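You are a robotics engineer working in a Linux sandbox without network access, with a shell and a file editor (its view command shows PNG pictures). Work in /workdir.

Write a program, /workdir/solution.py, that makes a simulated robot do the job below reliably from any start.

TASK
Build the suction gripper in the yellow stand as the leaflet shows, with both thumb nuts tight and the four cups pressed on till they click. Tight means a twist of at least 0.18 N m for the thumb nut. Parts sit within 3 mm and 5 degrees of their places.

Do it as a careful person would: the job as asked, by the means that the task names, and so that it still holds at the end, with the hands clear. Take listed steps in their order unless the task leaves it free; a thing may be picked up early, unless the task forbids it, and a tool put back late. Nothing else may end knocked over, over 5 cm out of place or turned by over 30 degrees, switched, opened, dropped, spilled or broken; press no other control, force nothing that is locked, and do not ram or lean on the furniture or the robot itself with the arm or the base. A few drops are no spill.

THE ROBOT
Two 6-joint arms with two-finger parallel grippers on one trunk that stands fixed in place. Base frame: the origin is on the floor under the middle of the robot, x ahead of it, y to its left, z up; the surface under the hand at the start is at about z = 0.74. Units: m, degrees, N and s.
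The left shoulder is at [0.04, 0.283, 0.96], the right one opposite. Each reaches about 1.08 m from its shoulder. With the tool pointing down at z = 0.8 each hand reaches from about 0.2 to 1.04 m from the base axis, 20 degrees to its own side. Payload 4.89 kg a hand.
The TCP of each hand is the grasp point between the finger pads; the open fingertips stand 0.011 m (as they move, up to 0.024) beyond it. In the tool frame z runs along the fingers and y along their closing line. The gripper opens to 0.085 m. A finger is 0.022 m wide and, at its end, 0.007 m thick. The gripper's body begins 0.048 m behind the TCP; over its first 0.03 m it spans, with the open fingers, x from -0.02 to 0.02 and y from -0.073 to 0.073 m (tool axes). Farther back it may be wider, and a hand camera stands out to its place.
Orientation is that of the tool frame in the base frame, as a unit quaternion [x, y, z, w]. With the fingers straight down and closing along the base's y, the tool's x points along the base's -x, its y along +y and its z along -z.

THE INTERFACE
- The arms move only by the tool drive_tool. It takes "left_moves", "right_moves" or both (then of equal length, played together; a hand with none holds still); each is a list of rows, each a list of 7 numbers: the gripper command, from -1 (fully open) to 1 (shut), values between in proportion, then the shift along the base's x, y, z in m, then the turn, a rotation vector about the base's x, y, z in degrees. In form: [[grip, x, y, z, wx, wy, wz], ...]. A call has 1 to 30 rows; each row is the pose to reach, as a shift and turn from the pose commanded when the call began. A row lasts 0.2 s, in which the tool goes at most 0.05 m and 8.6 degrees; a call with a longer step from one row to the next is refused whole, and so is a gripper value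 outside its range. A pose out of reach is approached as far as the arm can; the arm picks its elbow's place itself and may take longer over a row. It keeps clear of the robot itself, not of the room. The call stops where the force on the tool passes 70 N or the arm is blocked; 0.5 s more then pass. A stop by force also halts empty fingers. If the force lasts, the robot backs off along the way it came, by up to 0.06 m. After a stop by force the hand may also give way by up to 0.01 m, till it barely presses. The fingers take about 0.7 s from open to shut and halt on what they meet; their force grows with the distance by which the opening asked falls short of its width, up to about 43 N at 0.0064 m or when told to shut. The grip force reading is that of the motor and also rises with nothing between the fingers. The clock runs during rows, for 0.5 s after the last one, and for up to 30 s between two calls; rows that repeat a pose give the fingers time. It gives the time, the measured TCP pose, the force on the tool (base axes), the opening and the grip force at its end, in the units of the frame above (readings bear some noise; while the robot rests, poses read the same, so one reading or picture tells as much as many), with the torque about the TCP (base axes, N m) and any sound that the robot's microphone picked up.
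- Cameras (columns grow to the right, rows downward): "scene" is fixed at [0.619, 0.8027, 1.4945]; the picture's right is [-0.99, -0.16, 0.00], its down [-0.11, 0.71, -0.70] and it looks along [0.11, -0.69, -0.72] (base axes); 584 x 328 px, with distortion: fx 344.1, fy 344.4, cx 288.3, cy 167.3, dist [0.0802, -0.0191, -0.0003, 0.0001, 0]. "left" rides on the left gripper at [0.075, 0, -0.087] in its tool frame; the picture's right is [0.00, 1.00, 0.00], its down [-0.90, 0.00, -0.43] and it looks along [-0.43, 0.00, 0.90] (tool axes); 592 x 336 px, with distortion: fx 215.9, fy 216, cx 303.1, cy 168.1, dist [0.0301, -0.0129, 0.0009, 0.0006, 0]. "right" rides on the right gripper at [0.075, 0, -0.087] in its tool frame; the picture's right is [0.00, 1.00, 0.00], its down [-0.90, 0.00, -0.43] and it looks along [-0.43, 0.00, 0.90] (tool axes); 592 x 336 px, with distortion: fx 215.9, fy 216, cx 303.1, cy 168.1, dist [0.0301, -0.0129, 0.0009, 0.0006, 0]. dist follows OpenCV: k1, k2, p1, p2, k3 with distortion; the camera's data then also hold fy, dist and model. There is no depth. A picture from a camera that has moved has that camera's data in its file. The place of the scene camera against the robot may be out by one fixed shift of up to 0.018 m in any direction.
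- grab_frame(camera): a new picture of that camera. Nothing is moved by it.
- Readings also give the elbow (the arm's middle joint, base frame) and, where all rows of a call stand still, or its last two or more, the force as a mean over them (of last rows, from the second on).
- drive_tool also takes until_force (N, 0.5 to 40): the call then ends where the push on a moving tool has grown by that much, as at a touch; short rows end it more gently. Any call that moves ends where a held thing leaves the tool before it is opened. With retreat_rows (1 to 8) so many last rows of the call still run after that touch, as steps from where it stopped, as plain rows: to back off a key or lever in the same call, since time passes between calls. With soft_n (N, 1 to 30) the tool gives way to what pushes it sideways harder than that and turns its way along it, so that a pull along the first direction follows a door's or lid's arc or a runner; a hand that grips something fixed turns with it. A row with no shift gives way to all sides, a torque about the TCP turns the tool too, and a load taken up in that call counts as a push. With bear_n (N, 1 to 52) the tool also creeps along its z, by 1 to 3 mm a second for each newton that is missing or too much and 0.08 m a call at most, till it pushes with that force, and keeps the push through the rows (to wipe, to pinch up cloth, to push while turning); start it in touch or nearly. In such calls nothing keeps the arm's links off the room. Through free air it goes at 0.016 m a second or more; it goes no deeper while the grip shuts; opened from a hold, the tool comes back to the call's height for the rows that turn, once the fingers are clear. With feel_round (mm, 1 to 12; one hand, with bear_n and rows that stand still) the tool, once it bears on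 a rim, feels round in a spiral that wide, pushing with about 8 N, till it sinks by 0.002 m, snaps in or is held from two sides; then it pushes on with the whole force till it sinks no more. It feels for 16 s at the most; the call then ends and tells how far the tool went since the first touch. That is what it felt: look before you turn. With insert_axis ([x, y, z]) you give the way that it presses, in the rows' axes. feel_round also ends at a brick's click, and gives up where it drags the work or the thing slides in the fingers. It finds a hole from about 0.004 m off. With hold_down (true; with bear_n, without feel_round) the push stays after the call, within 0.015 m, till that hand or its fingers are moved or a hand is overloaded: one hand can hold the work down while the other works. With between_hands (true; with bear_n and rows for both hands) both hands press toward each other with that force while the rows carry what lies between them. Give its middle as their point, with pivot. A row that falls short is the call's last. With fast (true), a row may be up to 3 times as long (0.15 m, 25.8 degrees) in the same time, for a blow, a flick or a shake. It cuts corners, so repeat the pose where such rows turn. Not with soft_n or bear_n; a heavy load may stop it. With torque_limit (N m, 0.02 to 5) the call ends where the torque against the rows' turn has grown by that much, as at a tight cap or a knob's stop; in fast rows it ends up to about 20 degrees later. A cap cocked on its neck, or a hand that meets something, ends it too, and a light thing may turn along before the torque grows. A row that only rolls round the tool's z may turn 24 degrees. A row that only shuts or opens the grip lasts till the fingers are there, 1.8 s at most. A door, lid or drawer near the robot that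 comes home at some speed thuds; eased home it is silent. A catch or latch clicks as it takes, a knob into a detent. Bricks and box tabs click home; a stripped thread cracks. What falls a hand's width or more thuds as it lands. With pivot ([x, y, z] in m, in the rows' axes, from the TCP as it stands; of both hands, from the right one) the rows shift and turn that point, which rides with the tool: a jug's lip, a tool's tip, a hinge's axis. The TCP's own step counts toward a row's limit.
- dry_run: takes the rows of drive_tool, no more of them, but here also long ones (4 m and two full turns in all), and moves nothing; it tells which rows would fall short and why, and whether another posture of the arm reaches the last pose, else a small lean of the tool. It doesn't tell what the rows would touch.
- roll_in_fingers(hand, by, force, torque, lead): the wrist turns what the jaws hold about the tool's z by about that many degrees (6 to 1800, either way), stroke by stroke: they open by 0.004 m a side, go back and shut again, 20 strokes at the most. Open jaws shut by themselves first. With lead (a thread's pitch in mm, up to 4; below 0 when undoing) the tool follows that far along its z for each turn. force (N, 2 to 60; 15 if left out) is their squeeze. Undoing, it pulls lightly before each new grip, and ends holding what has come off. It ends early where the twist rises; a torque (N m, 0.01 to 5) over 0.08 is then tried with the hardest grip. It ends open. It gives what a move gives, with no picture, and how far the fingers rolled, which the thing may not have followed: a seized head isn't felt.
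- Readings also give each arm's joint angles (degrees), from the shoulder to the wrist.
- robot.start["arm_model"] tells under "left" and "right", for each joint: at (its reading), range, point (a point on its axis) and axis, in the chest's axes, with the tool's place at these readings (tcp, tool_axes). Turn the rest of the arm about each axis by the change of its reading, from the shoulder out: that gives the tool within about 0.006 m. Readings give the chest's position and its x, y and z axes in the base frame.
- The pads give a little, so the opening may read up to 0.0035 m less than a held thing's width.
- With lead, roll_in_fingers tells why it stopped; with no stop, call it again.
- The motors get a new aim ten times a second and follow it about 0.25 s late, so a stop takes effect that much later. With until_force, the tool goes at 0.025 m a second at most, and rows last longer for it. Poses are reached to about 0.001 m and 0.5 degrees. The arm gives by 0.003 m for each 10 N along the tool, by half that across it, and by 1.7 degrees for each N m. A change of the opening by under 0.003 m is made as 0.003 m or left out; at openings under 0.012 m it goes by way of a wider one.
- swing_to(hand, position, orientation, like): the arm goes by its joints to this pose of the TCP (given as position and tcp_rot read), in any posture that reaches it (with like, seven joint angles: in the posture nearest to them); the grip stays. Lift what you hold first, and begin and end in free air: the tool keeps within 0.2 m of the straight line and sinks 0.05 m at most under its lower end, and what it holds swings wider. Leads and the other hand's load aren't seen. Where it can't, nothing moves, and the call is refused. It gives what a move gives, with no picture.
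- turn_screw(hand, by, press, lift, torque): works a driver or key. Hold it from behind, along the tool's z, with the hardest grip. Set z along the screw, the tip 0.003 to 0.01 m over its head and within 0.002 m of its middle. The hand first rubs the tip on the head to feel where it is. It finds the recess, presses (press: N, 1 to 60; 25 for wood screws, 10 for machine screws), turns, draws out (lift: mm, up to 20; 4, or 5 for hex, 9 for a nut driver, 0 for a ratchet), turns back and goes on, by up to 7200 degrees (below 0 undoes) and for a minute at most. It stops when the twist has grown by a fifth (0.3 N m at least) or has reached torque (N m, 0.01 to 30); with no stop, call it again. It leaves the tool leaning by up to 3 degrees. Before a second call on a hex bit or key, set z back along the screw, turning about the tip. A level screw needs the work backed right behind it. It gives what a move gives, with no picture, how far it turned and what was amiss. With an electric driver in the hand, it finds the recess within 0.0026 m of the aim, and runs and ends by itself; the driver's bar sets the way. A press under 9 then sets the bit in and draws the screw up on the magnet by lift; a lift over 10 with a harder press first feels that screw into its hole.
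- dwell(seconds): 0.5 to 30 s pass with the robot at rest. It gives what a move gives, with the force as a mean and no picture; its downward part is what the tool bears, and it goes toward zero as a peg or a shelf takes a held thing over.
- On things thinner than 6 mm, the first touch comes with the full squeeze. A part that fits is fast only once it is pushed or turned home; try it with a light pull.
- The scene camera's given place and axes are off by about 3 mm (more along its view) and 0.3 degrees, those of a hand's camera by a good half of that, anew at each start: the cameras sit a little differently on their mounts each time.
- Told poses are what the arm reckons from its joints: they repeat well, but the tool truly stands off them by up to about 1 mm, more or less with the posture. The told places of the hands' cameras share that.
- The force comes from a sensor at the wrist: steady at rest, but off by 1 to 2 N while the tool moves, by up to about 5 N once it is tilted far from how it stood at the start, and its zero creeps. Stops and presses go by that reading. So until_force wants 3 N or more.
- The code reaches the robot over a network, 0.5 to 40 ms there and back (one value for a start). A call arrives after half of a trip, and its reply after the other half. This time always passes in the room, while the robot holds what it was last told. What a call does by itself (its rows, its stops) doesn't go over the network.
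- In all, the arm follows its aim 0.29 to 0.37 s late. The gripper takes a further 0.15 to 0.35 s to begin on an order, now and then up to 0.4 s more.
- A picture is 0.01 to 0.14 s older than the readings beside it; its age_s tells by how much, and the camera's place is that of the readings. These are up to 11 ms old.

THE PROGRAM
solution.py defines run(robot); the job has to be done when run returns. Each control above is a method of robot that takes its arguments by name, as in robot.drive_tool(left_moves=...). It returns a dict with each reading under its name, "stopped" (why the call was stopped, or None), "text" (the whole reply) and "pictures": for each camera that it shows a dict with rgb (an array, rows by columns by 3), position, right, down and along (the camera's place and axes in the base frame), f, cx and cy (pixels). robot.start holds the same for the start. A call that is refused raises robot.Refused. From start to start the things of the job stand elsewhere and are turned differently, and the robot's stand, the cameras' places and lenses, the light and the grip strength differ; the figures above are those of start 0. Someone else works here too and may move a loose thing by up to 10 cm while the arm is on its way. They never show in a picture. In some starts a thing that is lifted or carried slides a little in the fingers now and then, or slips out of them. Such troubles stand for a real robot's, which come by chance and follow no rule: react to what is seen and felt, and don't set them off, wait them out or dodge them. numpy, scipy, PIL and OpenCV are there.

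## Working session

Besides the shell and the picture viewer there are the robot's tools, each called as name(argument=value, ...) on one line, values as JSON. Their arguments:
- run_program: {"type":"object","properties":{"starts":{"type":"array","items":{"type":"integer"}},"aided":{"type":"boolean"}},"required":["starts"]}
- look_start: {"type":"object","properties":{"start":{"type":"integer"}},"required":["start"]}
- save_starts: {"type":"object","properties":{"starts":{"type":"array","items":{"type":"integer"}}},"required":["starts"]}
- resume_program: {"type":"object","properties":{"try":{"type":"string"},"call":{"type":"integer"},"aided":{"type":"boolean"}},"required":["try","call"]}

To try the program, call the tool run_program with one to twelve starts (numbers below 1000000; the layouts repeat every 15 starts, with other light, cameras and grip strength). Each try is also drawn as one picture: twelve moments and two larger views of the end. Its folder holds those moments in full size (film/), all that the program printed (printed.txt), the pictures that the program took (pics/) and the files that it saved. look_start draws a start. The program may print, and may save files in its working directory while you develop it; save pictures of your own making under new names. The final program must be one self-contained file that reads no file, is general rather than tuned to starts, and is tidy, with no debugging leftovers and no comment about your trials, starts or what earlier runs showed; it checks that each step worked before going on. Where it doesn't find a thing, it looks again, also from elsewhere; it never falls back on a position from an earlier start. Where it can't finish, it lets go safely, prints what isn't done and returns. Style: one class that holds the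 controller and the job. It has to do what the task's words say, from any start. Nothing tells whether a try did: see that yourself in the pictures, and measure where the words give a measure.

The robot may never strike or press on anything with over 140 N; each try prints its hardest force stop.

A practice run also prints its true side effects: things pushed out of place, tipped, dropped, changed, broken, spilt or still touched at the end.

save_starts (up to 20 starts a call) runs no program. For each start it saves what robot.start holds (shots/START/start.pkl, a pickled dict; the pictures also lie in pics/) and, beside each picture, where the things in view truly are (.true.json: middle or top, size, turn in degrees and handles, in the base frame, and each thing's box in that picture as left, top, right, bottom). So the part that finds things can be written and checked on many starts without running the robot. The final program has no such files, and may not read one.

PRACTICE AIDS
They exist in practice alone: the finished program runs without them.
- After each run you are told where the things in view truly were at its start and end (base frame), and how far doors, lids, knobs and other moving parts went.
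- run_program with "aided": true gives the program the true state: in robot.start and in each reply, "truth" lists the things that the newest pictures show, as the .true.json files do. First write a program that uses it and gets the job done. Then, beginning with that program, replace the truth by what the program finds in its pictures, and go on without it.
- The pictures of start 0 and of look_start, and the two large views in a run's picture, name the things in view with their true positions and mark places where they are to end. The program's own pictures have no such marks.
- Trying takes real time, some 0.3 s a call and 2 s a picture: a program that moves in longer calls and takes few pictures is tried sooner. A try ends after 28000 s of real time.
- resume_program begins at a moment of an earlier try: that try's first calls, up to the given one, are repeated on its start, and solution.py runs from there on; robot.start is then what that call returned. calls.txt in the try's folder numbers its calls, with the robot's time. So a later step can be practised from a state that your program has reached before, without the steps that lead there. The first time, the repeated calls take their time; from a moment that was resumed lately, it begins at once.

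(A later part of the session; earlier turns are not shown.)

```bash
cd /workdir && ls -la && wc -l src/*.py && cat mk.sh && cat src/p1_geometry.py
```

```text
total 11116
drwxr-xr-x 11 agent agent    4096 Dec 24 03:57 .
drwxr-xr-x 22 root  root     4096 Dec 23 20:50 ..
drwxr-xr-x  2 agent agent    4096 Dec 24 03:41 __pycache__
-rw-r--r--  1 agent agent    2376 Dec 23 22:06 col.py
-rw-r--r--  1 agent agent  451180 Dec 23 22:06 cols.pkl
-rw-r--r--  1 agent agent    1027 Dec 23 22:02 data.py
-rw-r--r--  1 agent agent     764 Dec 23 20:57 e1.py
-rw-r--r--  1 agent agent    1433 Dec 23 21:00 e2.py
-rw-r--r--  1 agent agent    1298 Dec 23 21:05 e3.py
-rw-r--r--  1 agent agent    1200 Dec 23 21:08 e4.py
-rw-r--r--  1 agent agent    1076 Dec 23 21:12 e5.py
-rw-r--r--  1 agent agent    1380 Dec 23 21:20 e6.py
-rw-r--r--  1 agent agent     894 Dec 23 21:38 e7.py
-rw-r--r--  1 agent agent    1893 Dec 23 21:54 e8.py
-rw-r--r--  1 agent agent    1433 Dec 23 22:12 e9.py
-rw-r--r--  1 agent agent     382 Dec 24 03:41 ed.py
-rw-r--r--  1 agent agent    2506 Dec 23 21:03 geo.py
-rw-r--r--  1 agent agent      94 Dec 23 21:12 last.sh
-rwxr-xr-x  1 agent agent     201 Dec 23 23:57 lg.sh
-rw-r--r--  1 agent agent    1244 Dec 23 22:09 lib.py
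-rwxr-xr-x  1 agent agent     323 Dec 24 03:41 mk.sh
-rw-r--r--  1 agent agent    1210 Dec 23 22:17 mounts.pkl
-rw-r--r--  1 agent agent  724195 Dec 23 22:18 obs.pkl
-rw-r--r--  1 agent agent    1423 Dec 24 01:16 ov.py
drwxr-xr-x  2 agent agent    4096 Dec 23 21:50 pics
-rw-r--r--  1 agent agent     490 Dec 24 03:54 pv.py
drwxr-xr-x 54 agent agent    4096 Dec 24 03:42 runs
-rw-r--r--  1 agent agent     671 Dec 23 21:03 sheet.py
drwxr-xr-x 37 agent agent    4096 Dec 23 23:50 shots
-rw-r--r--  1 agent agent    1204 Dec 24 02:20 sm.py
-rw-r--r--  1 agent agent   71864 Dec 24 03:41 solution.py
drwxr-xr-x  2 agent agent    4096 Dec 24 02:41 src
drwxr-xr-x  2 agent agent    4096 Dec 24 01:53 src_old1
drwxr-xr-x  2 agent agent    4096 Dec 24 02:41 src_old2
drwxr-xr-x  3 agent agent    4096 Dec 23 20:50 start0
-rw-r--r--  1 agent agent     798 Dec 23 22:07 t1.py
-rw-r--r--  1 agent agent    1012 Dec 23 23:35 t10.py
-rw-r--r--  1 agent agent     549 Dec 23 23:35 t11.py
-rw-r--r--  1 agent agent    1423 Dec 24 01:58 t12.py
-rw-r--r--  1 agent agent    1471 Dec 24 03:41 t13.py
-rw-r--r--  1 agent agent     507 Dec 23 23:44 t14.py
-rw-r--r--  1 agent agent    1553 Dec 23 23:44 t15.py
-rw-r--r--  1 agent agent    1466 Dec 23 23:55 t16.py
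-rw-r--r--  1 agent agent     541 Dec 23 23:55 t17.py
-rw-r--r--  1 agent agent     762 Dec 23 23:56 t18.py
-rw-r--r--  1 agent agent     568 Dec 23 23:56 t19.py
-rw-r--r--  1 agent agent    1045 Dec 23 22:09 t2.py
-rw-r--r--  1 agent agent     453 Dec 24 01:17 t20.py
-rw-r--r--  1 agent agent    1726 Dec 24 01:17 t21.py
-rw-r--r--  1 agent agent    3201 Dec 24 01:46 t22.py
-rw-r--r--  1 agent agent    3872 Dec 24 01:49 t23.py
-rw-r--r--  1 agent agent    1295 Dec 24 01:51 t24.py
-rw-r--r--  1 agent agent     894 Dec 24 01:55 t25.py
-rw-r--r--  1 agent agent     845 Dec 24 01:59 t26.py
-rw-r--r--  1 agent agent    1071 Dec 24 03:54 t27.py
-rw-r--r--  1 agent agent    1320 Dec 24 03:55 t28.py
-rw-r--r--  1 agent agent    1673 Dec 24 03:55 t29.py
-rw-r--r--  1 agent agent    1784 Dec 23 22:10 t3.py
-rw-r--r--  1 agent agent     962 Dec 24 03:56 t30.py
-rw-r--r--  1 agent agent    1008 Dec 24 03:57 t31.py
-rw-r--r--  1 agent agent     530 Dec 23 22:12 t4.py
-rw-r--r--  1 agent agent    1830 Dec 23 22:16 t5.py
-rw-r--r--  1 agent agent     792 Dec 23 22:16 t6.py
-rw-r--r--  1 agent agent     962 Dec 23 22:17 t7.py
-rw-r--r--  1 agent agent    1320 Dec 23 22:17 t8.py
-rw-r--r--  1 agent agent    1330 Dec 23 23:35 t9.py
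drwxr-xr-x  2 agent agent    4096 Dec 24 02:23 tests
-rw-r--r--  1 agent agent     900 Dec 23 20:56 truth.py
-rw-r--r--  1 agent agent     446 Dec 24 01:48 v1.py
-rw-r--r--  1 agent agent    1016 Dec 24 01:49 v2.py
-rw-r--r--  1 agent agent 9840497 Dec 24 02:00 worlds.pkl
-rw-r--r--  1 agent agent    1044 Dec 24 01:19 x1.py
-rw-r--r--  1 agent agent    2778 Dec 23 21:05 xlib.py
-rw-r--r--  1 agent agent    3477 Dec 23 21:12 ylib.py
   46 src/dev.py
  195 src/p1_geometry.py
  381 src/p2_vision.py
  261 src/p3_planning.py
  454 src/p4_builder.py
 1337 total
#!/bin/sh
# mk.sh final | [DROP="{...}"] mk.sh QUICK(0/1) [test file]
cd /workdir
if [ "$1" = final ]; then cat src/p[1-4]*.py | grep -v '#dbg$' > solution.py
else (cat src/p[1-4]*.py; echo "QUICK=$1"; echo "DROP=${DROP:-dict()}"; cat src/dev.py $2) > solution.py; fi
python3 -m py_compile solution.py && wc -l solution.py
"""Builds the four-cup suction gripper in the yellow stand, in the leaflet's order.

The hand cameras find the parts by colour and fit a model of each to its outline.  Every part is
then brought to its place by one loop: look, grasp, carry, look again, feel it in, check.  A part
that was moved, has slid in the fingers or has fallen is found again, stood up and taken anew.
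Lengths are in metres, angles in degrees, poses are 4 x 4 matrices in the base frame.
"""
from functools import lru_cache
from types import SimpleNamespace as Record

import cv2
import numpy as np
from scipy.ndimage import binary_fill_holes, maximum_filter1d
from scipy.spatial.transform import Rotation

MM = 0.001
TABLE = 0.74
UP = np.array([0.0, 0.0, 1.0])
SIDE = {"left": 1, "right": -1}
OPEN = 85 * MM


# ---------------------------------------------------------------- poses

def pose(position=(0, 0, 0), turn=(0, 0, 0)):
    """A pose from a position and a rotation vector."""
    result = np.eye(4)
    result[:3, :3] = cv2.Rodrigues(np.radians(np.array(turn, float)))[0]
    result[:3, 3] = position
    return result


def apply(frame, points):
    return np.asarray(points, float) @ frame[:3, :3].T + frame[:3, 3]


def inverse(frame):
    return np.linalg.inv(frame)


def shifted(frame, shift):
    return pose(shift) @ frame


def raised(frame, height):
    return shifted(frame, height * UP)


def turn_between(start, end):
    """The rotation vector, in base axes, that takes one pose's axes to the other's."""
    return Rotation.from_matrix(end[:3, :3] @ start[:3, :3].T).as_rotvec(degrees=True)


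def heading(frame):
    return np.degrees(np.arctan2(frame[1, 0], frame[0, 0]))


def lean(frame):
    return np.degrees(np.arccos(np.clip(frame[2, 2], -1, 1)))


def apart(first, second):
    """The level distance between two poses."""
    return np.linalg.norm(first[:2, 3] - second[:2, 3])


def wrapped(angle):
    return (angle + 180) % 360 - 180


def tool_pose(position, yaw=0.0, tilt=0.0, bank=0.0):
    """Fingers down, leaning by tilt towards yaw, with the camera on the side they lean away from, and by bank sideways."""
    return pose(position, (0, 0, yaw)) @ pose(turn=(0, 180 - tilt, 0)) @ pose(turn=(-bank, 0, 0))


# ---------------------------------------------------------------- shapes (given in mm)

def box(x, y, z):
    return MM * np.array([(a, b, c) for a in x for b in y for c in z], float)


def ring(radius, z, x=0.0, count=20):
    angles = np.linspace(0, 2 * np.pi, count, endpoint=False)
    radius = radius * (1 + np.pi ** 2 / count ** 2 / 3)
    return MM * np.c_[x + radius * np.cos(angles), radius * np.sin(angles), np.full(count, z)]


def lathe(*profile, x=0.0):
    """The convex solid through these (height, radius) rings."""
    return np.vstack([ring(radius, z, x) for z, radius in profile])


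def tip_reach(width):
    """How far the fingertips stand beyond the TCP at this opening."""
    return -0.03285 + np.sqrt(0.05715 ** 2 - (width / 2 - 0.0055) ** 2)


def finger_solids(width):
    """The gripper in the tool frame as convex solids: both fingers with their links, and the palm."""
    y, z = width / MM / 2, tip_reach(width) / MM
    finger = [box((-11, 11), (y, y + 7.5), (z - 38, z)),
              np.vstack([box((-8, 8), (y + 7, y + 10), [z - 2]), box((-8, 8), (y + 7, y + 16), (z - 42, z - 16))]),
              box((-14, 14), (y + 3, y + 31), (z - 57, z - 39)),
              np.vstack([box((-20, 20), (y + 2, y + 14), (z - 51, z - 39)), box((-20, 20), (6, 19), (-83, -71))]),
              np.vstack([box((-14, 14), (y + 19, y + 31), (z - 57, z - 45)), box((-14, 14), (y / 4 + 44, y / 4 + 60), (-93, -70))])]
    return finger + [solid * (1, -1, 1) for solid in finger] + [box((-20, 20), (-24, 24), (-85, -52))]


def circle_marks(radius, z, x=0.0, y=0.0, count=28):
    """A circle's points on an upward face, each with the direction across the edge."""
    angles = np.linspace(0, 2 * np.pi, count, endpoint=False)
    across = np.c_[np.cos(angles), np.sin(angles), np.zeros(count)]
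    return np.c_[MM * (radius * across + (x, y, z)), across]


def shape(name, solids, marks=(), key=0, handles=()):
    """A thing as (colour, convex solid) pairs, with the rims of its holes; it is sought by the key solid's colour."""
    colours, solids = zip(*solids)
    corners = np.vstack(solids)
    size = np.abs(corners[:, :2]).max(axis=0)
    return Record(name=name, colours=colours, solids=solids, marks=np.vstack([np.zeros((0, 6)), *marks]), key=key,
                  handles=handles, height=corners[:, 2].max(), size=size, round=size[0] < 1.1 * size[1])


def handle(width, floor, squeeze=7, x=0, bank=0, price=0):
    """A place to grip: its width and the fingertips' least height.  Fingers that come in banked, for more reach,
    tip the part about its lower edge as they shut."""
    edge = np.array([0, -np.sign(bank) * width / 2 * MM, 0])
    return Record(width=width * MM, floor=floor * MM, squeeze=squeeze * MM, x=x * MM, price=price + abs(bank) / 3 + abs(x) / 8,
                  tipping=pose(edge, (bank, 0, 0)) @ pose(-edge))


def upper_part(kind, height):
    """What shows of a shape that is sunk in this deep."""
    solids = [(c, np.maximum(s, (-1, -1, height))) for c, s in zip(kind.colours, kind.solids) if s[:, 2].max() > height + MM]
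    return shape(kind.name, solids, [kind.marks], key=max(kind.key - len(kind.solids) + len(solids), 0))


def hexagon(flats, z, x):
    angles = np.radians(np.arange(30, 360, 60))
    return MM * np.array([(x + flats / 3 ** 0.5 * np.cos(a), flats / 3 ** 0.5 * np.sin(a), b) for a in angles for b in z])


STUDS, NIPPLES, BANKS = (-68, 68), (-102, -34, 34, 102), (0, -7, 7, -14, 14)
CRADLE = [box((55, 90), (-28, 28), (8, 12)), np.vstack([box((86, 90), (-34, 34), [12]), box((90, 94), (-34, 34), [34])]),
          *[np.vstack([box((55, 86), (24, 28), [12]), box((55, 86), (27, 32), [32])]) * (1, side, 1) for side in (1, -1)]]
STAND = shape("stand", [("yellow", box((-124.5, 124.5), (-42, 42), (0, 8)))]
              + [("yellow", solid * (end, 1, 1)) for solid in CRADLE for end in (1, -1)],
              [circle_marks(5, 8.5, x, y, 14) for x in (-111, 111) for y in (-28.5, 28.5)])
BLOCK = shape("parts block", [("white", box((-87, 87), (-57, 57), (4, 18)))])
REST = shape("gasket rest", [("bronze", box((-70, 70), (-14, 14), (0, 14)))]
             + [("bronze", box(ends, (-34, 34), (0, 14))) for ends in ((-61, -47), (47, 61))])
BORES = [(0, 10.3), (-34, 8.3), (34, 8.3)]
HOUSING = shape("housing", [("dark", box((-85, 85), (-23, 23), (10, 40)))]
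                + [("white", lathe((62, 2.9), (73, 2.9), (74, 2), x=x)) for x in STUDS],
                [circle_marks(radius, 40, x) for x, radius in BORES],
                handles=[handle(46, 18, x=x, bank=bank) for bank in BANKS + (-21, 21) for x in (0, -16, 16)])
GASKET = shape("gasket", [("red", box((-85, 85), (-23, 23), (0, 4)))],
               [circle_marks(radius, 2, x) for x, radius in BORES] + [circle_marks(3.2, 2, x, count=14) for x in STUDS],
               handles=[handle(46, floor, 3.5, x, price=floor + 5) for floor in (-5, -1.5) for x in (0, -28, 28, -56, 56)])
BAR = shape("cup bar", [("white", box((-122, 122), (-23, 23), [18]))]
            + [("yellow", hexagon(23, (18, 21.6), x)) for x in NIPPLES]
            + [("yellow", lathe((21.6, 7.5), (31, 7.5), (32.5, 6.5), x=x)) for x in NIPPLES],
            [circle_marks(3.4, 18, x, count=14) for x in STUDS] + [circle_marks(4.6, 32.5, x, count=20) for x in NIPPLES], key=1,
            handles=[handle(46, 2 if bank else 4, x=x, bank=bank) for bank in BANKS for x in (0, -16, 16)])
SILENCER = shape("silencer", [("cream", lathe((0, 9), (1, 10), (37.7, 10), (38.7, 9)))], handles=[handle(20, 27)])
CARTRIDGE = shape("cartridge", [("dull", lathe((0, 5), (2.8, 7.6), (24, 7.6))), ("green", lathe((24, 7.6), (37.2, 7.6), (38.2, 6.6)))],
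                  key=1, handles=[handle(16, 27)])
NUT = shape("thumb nut", [("dark", lathe((0, 6.9), (0.7, 7.6), (15.5, 7.6))), ("dark", lathe((15.5, 12.6), (27.5, 12.6)))],
            key=1, handles=[handle(26, 17)])
STRAINER = shape("strainer", [("yellow", lathe((0, 2.4), (1, 3.4), (8.4, 3.4))), ("bronze", lathe((8.4, 5.9), (18.6, 5.9), (21.3, 3.2)))],
                 key=1, handles=[handle(13, 10)])
CUP = shape("cup", [("blue", lathe((0, 12.8), (12, 12.8))), ("blue", lathe((12, 13), (17.3, 17.1), (22, 13))),
                    ("blue", lathe((22, 13), (26.8, 17.1), (31, 13))), ("blue", lathe((31, 13), (39.2, 19.7), (39.7, 19.7)))],
            key=2, handles=[handle(40, 14, squeeze=12)])


def step(kind, host, places, seat, entry, force, tilt, sunk=0, slack=2.5):
    """A line of the leaflet.  The part's foot goes to these places along its host and to the height seat in it,
    where it is hidden up to sunk.  It first meets something when entry higher, and is pressed with force to within
    slack of its seat; the tool may lean by tilt meanwhile."""
    return Record(kind=kind, host=host, seats=[pose((x * MM, 0, seat * MM)) for x in places], entry=entry * MM,
                  force=force, tilt=tilt, showing=upper_part(kind, sunk * MM), slack=slack * MM)


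LEAFLET = [
    step(HOUSING, STAND, [0], 12, 22, 8, 20),
    step(SILENCER, HOUSING, [0], 16, 24, 6, 20, sunk=24),
    step(CARTRIDGE, HOUSING, (-34, 34), 16, 24, 6, 20, sunk=24),
    step(GASKET, HOUSING, [0], 40, 34, 4, 0, slack=7),
    step(BAR, GASKET, [0], 4, 30, 8, 10),
    step(NUT, BAR, STUDS, 18, 12, 5, 0, slack=8),
    step(STRAINER, BAR, NIPPLES, 24, 9, 4, 20, sunk=8.4),
    step(CUP, BAR, NIPPLES, 23, 23, 4, 20, slack=12),
]
```

```bash
cd /workdir && cat src/p2_vision.py
```

```text
# ---------------------------------------------------------------- pictures

# Bounds on redness, blueness and brightness as balance() gives them; all three are zero on the table.
COLOURS = {
    "table": ((-0.08, 0.08), (-0.07, 0.07), (-1.0, 0.5)),
    "blue": ((-9, -0.03), (0.19, 9), (-9, 0.5)),
    "green": ((-9, -0.3), (-9, -0.3), (-1.5, 9)),
    "red": ((0.61, 9), (-0.85, -0.3), (-1.5, 9)),
    "yellow": ((0.0, 0.47), (-9, -0.75), (-1.6, 9)),
    "bronze": ((0.35, 0.68), (-1.8, -0.47), (-1.4, 0.05)),
    "cream": ((0.07, 0.31), (-0.58, -0.25), (-0.7, 9)),
    "white": ((0.065, 0.28), (-0.24, -0.04), (-0.55, 9)),
    "dark": ((-0.1, 0.47), (-0.35, 0.15), (-9, -0.85)),
    "dull": ((0.08, 0.92), (-0.5, 0.05), (-9, -0.45)),
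}
CAMERA_AXES = np.array([(0, 1, 0), (-0.9028, 0, -0.43), (-0.43, 0, 0.9028)])
CAMERA_PLACE = MM * np.array([75, 0, -87])


def make_view(picture, tcp, width, mount):
    """A picture freed of its distortion, taken from the mount's place in the tool frame, with the fingers masked."""
    matrix = np.array([[picture["f"], 0, picture["cx"]], [0, picture.get("fy", picture["f"]), picture["cy"]], [0, 0, 1]])
    size = picture["rgb"].shape[1::-1]
    maps = cv2.initUndistortRectifyMap(matrix, np.array(picture.get("dist", [0] * 5), float), None, matrix, size, cv2.CV_32FC1)
    rgb = cv2.remap(np.float32(picture["rgb"]), *maps, cv2.INTER_CUBIC, borderMode=cv2.BORDER_REPLICATE)
    u, _, vt = np.linalg.svd(np.array([picture["right"], picture["down"], picture["along"]], float))
    axes, tool = u @ vt, pose(tcp)
    tool[:3, :3] = axes.T @ CAMERA_AXES
    view = Record(rgb=np.maximum(cv2.GaussianBlur(rgb, (0, 0), 0.6), 0) + 2, axes=axes, matrix=matrix, tool=tool,
                  place=apply(tool, mount), maps={}, logs=None)
    view.frame = (maps[0] > 2) & (maps[0] < size[0] - 3) & (maps[1] > 2) & (maps[1] < size[1] - 3)
    view.open = view.frame & ~silhouette(view, finger_solids(width), tool, 2)
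    return view


def project(view, points):
    local = (np.asarray(points) - view.place) @ view.axes.T
    return (local / np.maximum(local[..., 2:], 0.005)) @ view.matrix[:2].T


def sample(image, pixels):
    """The image's values at these pixels; zero outside it."""
    flat = np.float32(np.clip(pixels, -9, 9999)).reshape(-1, 2)
    padded = np.resize(flat, (-(-len(flat) // 1024), 1024, 2)) if len(flat) else np.zeros((1, 1024, 2), np.float32)
    values = cv2.remap(np.asarray(image, np.float32), padded, None, cv2.INTER_LINEAR)
    return values.reshape((-1,) + image.shape[2:])[:len(flat)].reshape(pixels.shape[:-1] + image.shape[2:])


def silhouette(view, solids, frame, margin=0):
    mask = np.zeros(view.rgb.shape[:2], np.uint8)
    for solid in solids:
        pixels = np.clip(project(view, apply(frame, solid)), -3e4, 3e4)
        cv2.fillConvexPoly(mask, cv2.convexHull(np.int32(np.round(pixels * 8))), 1, shift=3)
    return grown(mask, margin)


def grown(mask, margin):
    kernel = cv2.getStructuringElement(cv2.MORPH_ELLIPSE, (2 * abs(margin) + 1,) * 2)
    return (cv2.dilate if margin > 0 else cv2.erode)(np.uint8(mask), kernel) > 0


def table_colour(views):
    """The commonest colour that these views show on the table's plane in front of the robot."""
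    spots = np.array([(x, y, TABLE) for x in np.arange(0.64, 1.02, 0.006) for y in np.arange(-0.2, 0.5, 0.006)])
    seen = np.vstack([sample(v.rgb, project(v, spots))[sample(v.open, project(v, spots)) > 0.9] for v in views])
    tints = np.log(seen[:, ::2] / seen[:, 1:2])
    tint = np.median(tints, axis=0)
    return np.median(seen[np.linalg.norm(tints - tint, axis=1) < 0.08], axis=0)


def balance(view, table):
    """Puts the view's colours in terms of the table's, whatever the light and the exposure."""
    rgb = view.rgb / np.float32(table)
    tints = np.log(rgb[..., ::2] / rgb[..., 1:2])
    bare = (np.abs(tints).max(axis=2) < 0.05) & view.open
    view.rgb = rgb / (np.percentile(rgb[bare, 1], 60) if bare.sum() > 2000 else 1.0)
    view.logs = np.dstack([tints[..., 0] + 0.15 * tints[..., 1], tints[..., 1], np.log(view.rgb[..., 1])])


def colour_map(view, *names):
    """How surely each pixel has one of these colours, from 0 to 1."""
    if names not in view.maps:
        bounds = [np.float32(COLOURS[name]) for name in names]
        softness = np.float32([0.06, 0.06, 0.2])
        depth = [(np.minimum(view.logs - b[:, 0], b[:, 1] - view.logs) / softness).min(axis=2) for b in bounds]
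        view.maps[names] = np.clip(0.5 + np.max(depth, axis=0), 0, 1)
    return view.maps[names]


# ---------------------------------------------------------------- fitting a shape to its outline

def outline(view, kind, frame):
    """Points of the shape that make its outline in the view, with the way out and the length each stands for.
    A solid's edge also counts where it is seen against a solid of another colour."""
    hulls, found = [], []
    for number, solid in enumerate(kind.solids):
        corners = apply(frame, solid)
        pixels = project(view, corners)
        order = cv2.convexHull(np.float32(pixels), returnPoints=False).ravel()
        start, end = order, np.roll(order, -1)
        edge = pixels[end] - pixels[start]
        length = np.maximum(np.linalg.norm(edge, axis=1), 1e-6)
        normal = edge[:, ::-1] * (1, -1) / length[:, None]
        hulls.append((normal, (normal * pixels[start]).sum(axis=1)))
        counts = np.clip(np.ceil(length / 2.5), 1, 60).astype(int)
        index = np.repeat(np.arange(len(order)), counts)
        part = (np.arange(len(index)) - (np.cumsum(counts) - counts)[index] + 0.5) / counts[index]
        points = corners[start[index]] + part[:, None] * (corners[end] - corners[start])[index]
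        found.append(np.c_[points, normal[index], np.minimum(length / counts, 4)[index], np.full(len(index), number)])
    found = np.vstack(found)
    pixels = project(view, found[:, :3])
    within = np.array([(pixels @ normal.T - offset).max(axis=1) < -0.15 for normal, offset in hulls])
    levels, colours = np.array([solid[:, 2].mean() for solid in kind.solids]), np.array(kind.colours)
    gaps = np.abs(levels - apply(inverse(frame), view.place)[2])
    hides = (gaps[:, None] < gaps) | (colours[:, None] == colours)
    return found[~np.any(within & hides[:, found[:, 6].astype(int)], axis=0), :6]


def marked_edges(view, kind, frame):
    """The rims of the shape's holes, in the form of outline()."""
    points, across = apply(frame, kind.marks[:, :3]), kind.marks[:, 3:] @ frame[:3, :3].T
    along = project(view, points + MM * np.cross(frame[:3, 2], across)) - project(view, points)
    normal = along[:, ::-1] * (1, -1) / np.maximum(np.linalg.norm(along, axis=1, keepdims=True), 1e-9)
    return np.c_[points, normal, np.full(len(points), 2.0)]


def edge_offsets(view, kind, edges, reach, by_colour):
    """How far out along its normal each edge point finds the picture's edge, and how clearly."""
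    steps = np.arange(-reach - 2, reach + 2.1, 0.5)
    lines = project(view, edges[:, :3])[:, None] + steps[:, None] * edges[:, None, 3:5]
    if by_colour:
        inside = np.array([sample(colour_map(view, *names), lines) for names in (sorted(set(kind.colours)), [kind.colours[kind.key]])])
        strength = (inside[..., :-8] + inside[..., 2:-6] - inside[..., 6:-2] - inside[..., 8:]).max(axis=0) / 2
    else:
        rgb = sample(view.rgb, lines)
        bright = rgb.mean(axis=2, keepdims=True)
        look = np.dstack([rgb / (bright + 0.15), bright * (1.2 if "dark" in kind.colours or "white" in kind.colours else 0.3)])
        strength = np.linalg.norm(look[:, 5:-3] - look[:, 3:-5], axis=2) * 4
    free = sample(view.open, lines) > 0.9
    strength = strength * (free[:, :-8] & free[:, 8:])
    best = np.argmax(strength * (1 - 0.3 * np.abs(steps[4:-4]) / reach), axis=1)
    inner = np.clip(best, 1, strength.shape[1] - 2)
    before, peak, after = (strength[np.arange(len(best)), inner + k] for k in (-1, 0, 1))
    offset = steps[4:-4][inner] + 0.25 * np.clip((before - after) / np.minimum(before - 2 * peak + after, -1e-6), -2, 2)
    return offset, np.clip((peak - 0.1) / 0.4, 0, 1) * (best == inner) * (np.minimum(before, after) > 0)


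def freedom(shift=(0, 0, 0), turn=(0, 0, 0), axes=np.eye(3)):
    """The ways in which a fit may move a pose: their expected sizes in mm and degrees along these axes."""
    ways = np.zeros((6, 6))
    ways[:3, :3], ways[3:, 3:] = axes * np.multiply(shift, MM), axes * np.radians(turn)
    return ways[:, np.any(ways, axis=0)]


def fit(views, kind, start, ways, reaches=(8, 5, 3)):
    """Moves the pose until the shape's outline lies on the pictures' edges: first by colour, then by contrast."""
    centre = middle(kind, start)
    amounts, frame = np.zeros(ways.shape[1] + 2), start
    for reach, by_colour in [(r, True) for r in reaches] + [(2.5, False), (2, False), (1.5, False)]:
        rows, offsets, weights = [], [], []
        for view in views:
            edges = outline(view, kind, frame)
            rims = marked_edges(view, kind, frame)[:0 if by_colour else None]
            swelling = np.repeat(np.diag([1.0 if by_colour else 0.25, 0.5]), [len(edges), len(rims)], axis=0)
            edges = np.vstack([edges, rims])
            offset, clarity = edge_offsets(view, kind, edges, reach, by_colour)
            local = (edges[:, :3] - view.place) @ view.axes.T
            depth = np.maximum(local[:, 2:], 0.02)
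            pull = np.c_[edges[:, 3:5], -(edges[:, 3:5] * local[:, :2]).sum(axis=1, keepdims=True) / depth]
            pull = pull @ view.axes * view.matrix[0, 0] / depth
            arms = edges[:, :3] - middle(kind, frame)
            rows.append(np.c_[np.c_[pull, np.cross(arms, pull)] @ ways, swelling])
            offsets.append(offset)
            weights.append(clarity * edges[:, 5])
        rows, offsets, weights = np.vstack(rows), np.concatenate(offsets), np.concatenate(weights)
        amounts[-2:] = 0
        step, noise = np.zeros_like(amounts), (3.0 if by_colour else 1.0)
        for spread in np.geomspace(reach, reach / 4, 4):
            trust = weights / (1 + ((offsets - rows @ step) / spread) ** 2) ** 2 / noise ** 2
            step = np.linalg.solve(rows.T @ (rows * trust[:, None]) + np.eye(len(step)), rows.T @ (trust * offsets) - amounts)
        amounts += step
        twist = ways @ amounts[:-2]
        frame = pose(centre + twist[:3], np.degrees(twist[3:])) @ shifted(start, -centre)
    return frame


def likeness(views, kind, frame):
    """How well the views bear out this pose, from 0 to 1: its colours inside, others outside, an edge between."""
    scores, weights = [], []
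    for view in views:
        if kind.round and sample(view.frame, project(view, middle(kind, frame)[None]))[0] < 0.5:
            continue
        whole = np.zeros_like(view.open)
        inside = np.zeros(whole.shape, np.float32)
        for colour, solid in sorted(zip(kind.colours, kind.solids),
                                    key=lambda pair: -np.linalg.norm(apply(frame, pair[1].mean(axis=0)) - view.place)):
            mask = silhouette(view, [solid], frame)
            inside[mask] = colour_map(view, colour)[mask]
            whole |= mask
        core, fringe = grown(whole, -1) & view.open, grown(whole, 4) & ~grown(whole, 1) & view.open
        if core.sum() < 12 or (whole & view.open).sum() < (0.5 if kind.round else 0.2) * whole.sum():
            continue
        edges = outline(view, kind, frame)
        offset, clarity = edge_offsets(view, kind, edges, 2, False)
        shown = edges[:, 5] * (sample(view.open, project(view, edges[:, :3])) > 0.9)
        sharp = (np.sqrt(clarity) * np.exp(-(offset / 1.2) ** 2)) @ shown / (shown.sum() + 1e-9)
        outside = colour_map(view, kind.colours[kind.key * kind.round])[fringe].mean() if fringe.any() else 1.0
        scores.append(inside[core].mean() * (1 - outside) * sharp)
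        weights.append(np.sqrt(core.sum()))
    return np.average(scores, weights=weights) if scores else 0.0


def masked(view, things):
    """The view without what these things cover."""
    free = view.open.copy()
    for thing in things:
        free &= ~silhouette(view, thing.kind.solids, thing.frame, 2)
    return Record(**{**vars(view), "open": free})


def true_mount(views, width):
    """Where the camera really sits in the tool frame, from how it sees the open pads' inner edges and tips."""
    y, z = width / MM / 2, tip_reach(width) / MM
    pad = np.vstack([box((-11, 11), (y, y + 7.3), (z - 37.5, z - 3.5)), box((-7.5, 7.5), (y, y + 7.3), [z])])
    pads = shape("pads", [("dark", pad), ("dark", pad * (1, -1, 1))])
    zones = [zone * (1, side, 1) for side in (1, -1)
             for zone in (box((-16, 16), (y - 6, y), (-22, z + 5)), box((6, 16), (y, y + 6), (z - 1, z + 5)))]
    first = views[0]
    edges = outline(first, pads, first.tool)
    edges = edges[sample(silhouette(first, zones, first.tool, 1), project(first, edges[:, :3])) > 0.5]
    brightest = np.clip(np.max([view.rgb.mean(axis=2) for view in views], axis=0), 0.4, 0.9)
    shifts = MM * np.mgrid[-10:11, -8:9, -12:13].reshape(3, -1).T
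    pixels = project(first, edges[:, :3] + (shifts @ first.tool[:3, :3].T)[:, None])
    contrast = sum(np.sign(gap) * sample(brightest, pixels + gap * edges[:, 3:5]) for gap in (-3, -1, 1, 3))
    errors = []
    for view in views:
        frame = view.tool @ pose(shifts[np.argmax(contrast.mean(axis=1))])
        inner = Record(**{**vars(view), "open": silhouette(view, zones, frame, 4)})
        errors.append((inverse(view.tool) @ fit([inner], pads, frame, freedom((3, 3, 3)), ()))[:3, 3])
    return CAMERA_PLACE - np.median(errors, axis=0)


# ---------------------------------------------------------------- finding things

CELL = 2.5 * MM
WORK_AREA = ((0.56, 1.16), (-0.56, 0.80))


def grid_of(area):
    return np.stack(np.meshgrid(*[np.arange(*span, CELL) for span in area], indexing="ij"), axis=-1)


CELLS = grid_of(WORK_AREA)


def cell_of(points):
    """The index of the cell under each point."""
    index = np.int32((np.asarray(points)[..., :2] - CELLS[0, 0]) / CELL + 0.5)
    return np.clip(index[..., 0], 0, CELLS.shape[0] - 1), np.clip(index[..., 1], 0, CELLS.shape[1] - 1)


def evidence(views, colour, cells, z):
    """The share of the views that show this colour at each cell of a level plane."""
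    points = np.dstack([cells, np.broadcast_to(z, cells.shape[:2])])
    total, weight = 0.0, 1.0
    for view in views:
        pixels = project(view, points)
        trust = sample(view.open, pixels) / ((points - view.place) ** 2).sum(axis=2)
        total, weight = total + trust * sample(colour_map(view, colour), pixels), weight + trust
    return np.float32(total / weight)


def table_top(views):
    """The cells of the table, with the things that stand free on it."""
    bare = grown(grown(evidence(views, "table", CELLS, TABLE) > 0.25, -1), 1)
    _, labels, stats, _ = cv2.connectedComponentsWithStats(np.uint8(bare), connectivity=4)
    top = np.pad(labels == 1 + np.argmax(stats[1:, cv2.CC_STAT_AREA]), 20)
    return binary_fill_holes(grown(grown(top, 16), -16))[20:-20, 20:-20]


def within(place, radius):
    return np.linalg.norm(CELLS - place[:2], axis=2) < radius


def candidates(views, kind, allowed, base, level):
    """Upright poses on the base heights at which the kind's telling colour, at this level over them, lies in
    the right pattern; best first."""
    solids = kind.solids[1:5] if kind is BAR else [kind.solids[kind.key]]
    base = np.broadcast_to(base, allowed.shape)
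    shown = evidence(views, kind.colours[kind.key], CELLS, base + level)
    half = int(np.linalg.norm(kind.size) / CELL) + 6
    yaws = [0] if kind.round else np.arange(0, 180, 4)
    fits = []
    for yaw in yaws:
        mask = np.zeros((2 * half + 1,) * 2, np.uint8)
        for solid in solids:
            corners = apply(pose(turn=(0, 0, yaw)), solid)[:, 1::-1] / CELL + half
            cv2.fillConvexPoly(mask, cv2.convexHull(np.int32(np.round(corners * 8))), 1, shift=3)
        core, fringe = grown(mask, -1), grown(mask, 5) & ~grown(mask, 1)
        fits.append(cv2.filter2D(shown, -1, np.float32(core / core.sum() - fringe / fringe.sum()), borderType=cv2.BORDER_CONSTANT))
    best, turned = np.max(fits, axis=0), np.argmax(fits, axis=0)
    peaks = np.argwhere((best >= cv2.dilate(best, np.ones((7, 7)))) & (best > 0.12) & allowed)
    peaks = sorted(map(tuple, peaks), key=lambda peak: -best[peak])
    return [pose((*CELLS[peak], base[peak]), (0, 0, yaws[turned[peak]])) for peak in peaks]


def middle(kind, frame):
    return apply(frame, (0, 0, kind.height / 2))


def lowest(kind, frame):
    return apply(frame, np.vstack(kind.solids))[:, 2].min() if kind.round else frame[2, 3]


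def upright(frame):
    return lean(frame) < 8


def lying(frame):
    return 45 < lean(frame) < 135


def flipped(kind, frame):
    """The pose of the shape turned end for end in the same place."""
    return frame @ pose((0, 0, kind.height), (180, 0, 0))


def is_new(kind, frame, taken):
    return all(np.linalg.norm(middle(kind, frame) - other) > 1.5 * kind.size[1] for other in taken)


def attitudes(kind, frame):
    """The ways in which a round part may stand or lie with its key solid where it is in this upright pose."""
    key = kind.solids[kind.key].mean(axis=0)
    turns = [pose(), pose(turn=(180, 0, 0))]
    turns += [pose(turn=(0, 0, yaw)) @ pose(turn=(0, 84 if kind is CUP else 90, 0)) for yaw in range(0, 360, 30)]
    return [shifted(turn, frame[:3, 3] - (*apply(turn, key)[:2], lowest(kind, turn))) for turn in turns]


def resting_ways(kind, frame, shift, rise=0, rocking=0):
    """How a fit may move a part that rests on something: along it, round the upright, and a little up or down."""
    spin = 15 * lying(frame) if kind.round else 5
    return freedom((shift, shift, rise), (rocking, rocking, spin))


def sightings(views, kind, allowed, floors, taken, fallen):
    """(likeness, pose) of the kind's best fits on the floors, apart from the taken places, the likeliest first."""
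    key = kind.solids[kind.key]
    if kind.round:
        tries = [(floors, key[:, 2].mean())] + [(floors, key[:, 0].max())] * fallen
    else:
        tries = [(TABLE + height, key[:, 2].max()) for height in ((0, 0.02, 0.05) if fallen else [REST.height * (kind is GASKET)])]
    starts = []
    for base, level in tries:
        peaks = [start for start in candidates(views, kind, allowed, base, level) if is_new(kind, start, taken)]
        starts += peaks[:(4 if fallen else 8) if kind.round else 2]
    found = []
    for start in starts:
        showing = [view for view in views if sample(view.open, project(view, middle(kind, start)[None]))[0] > 0.5]
        showing = sorted(showing, key=lambda view: np.linalg.norm(view.place - start[:3, 3]))[:3] if kind.round and showing else views
        if kind.round:
            frames = [fit(showing, kind, frame, resting_ways(kind, frame, 10, 3), (6, 4, 3)) for frame in (attitudes(kind, start) if fallen else [start])]
        else:
            frames = [fit(showing, kind, start, resting_ways(kind, start, 10, 3 + 10 * fallen, 6 * fallen), (10, 6, 4, 3))]
        score, frame = max(((likeness(showing, kind, frame), frame) for frame in frames), key=lambda pair: pair[0])
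        found.append((score, grounded(kind, frame, floors)))
    return sorted(found, key=lambda pair: -pair[0])


def grounded(kind, frame, floors):
    """The pose set exactly on the table or on the floor under it, if it is nearly there."""
    if kind is SILENCER and lean(frame) > 135:
        frame = flipped(kind, frame)
    if not kind.round and lean(frame) < 1.5:
        frame = pose(frame[:3, 3], (0, 0, heading(frame)))
    for floor in (floors[cell_of(middle(kind, frame))], TABLE):
        if TABLE - 0.01 < lowest(kind, frame) < floor + 3 * MM and (floor == TABLE or lowest(kind, frame) > floor - 3 * MM):
            return raised(frame, floor - lowest(kind, frame))
    return frame
```

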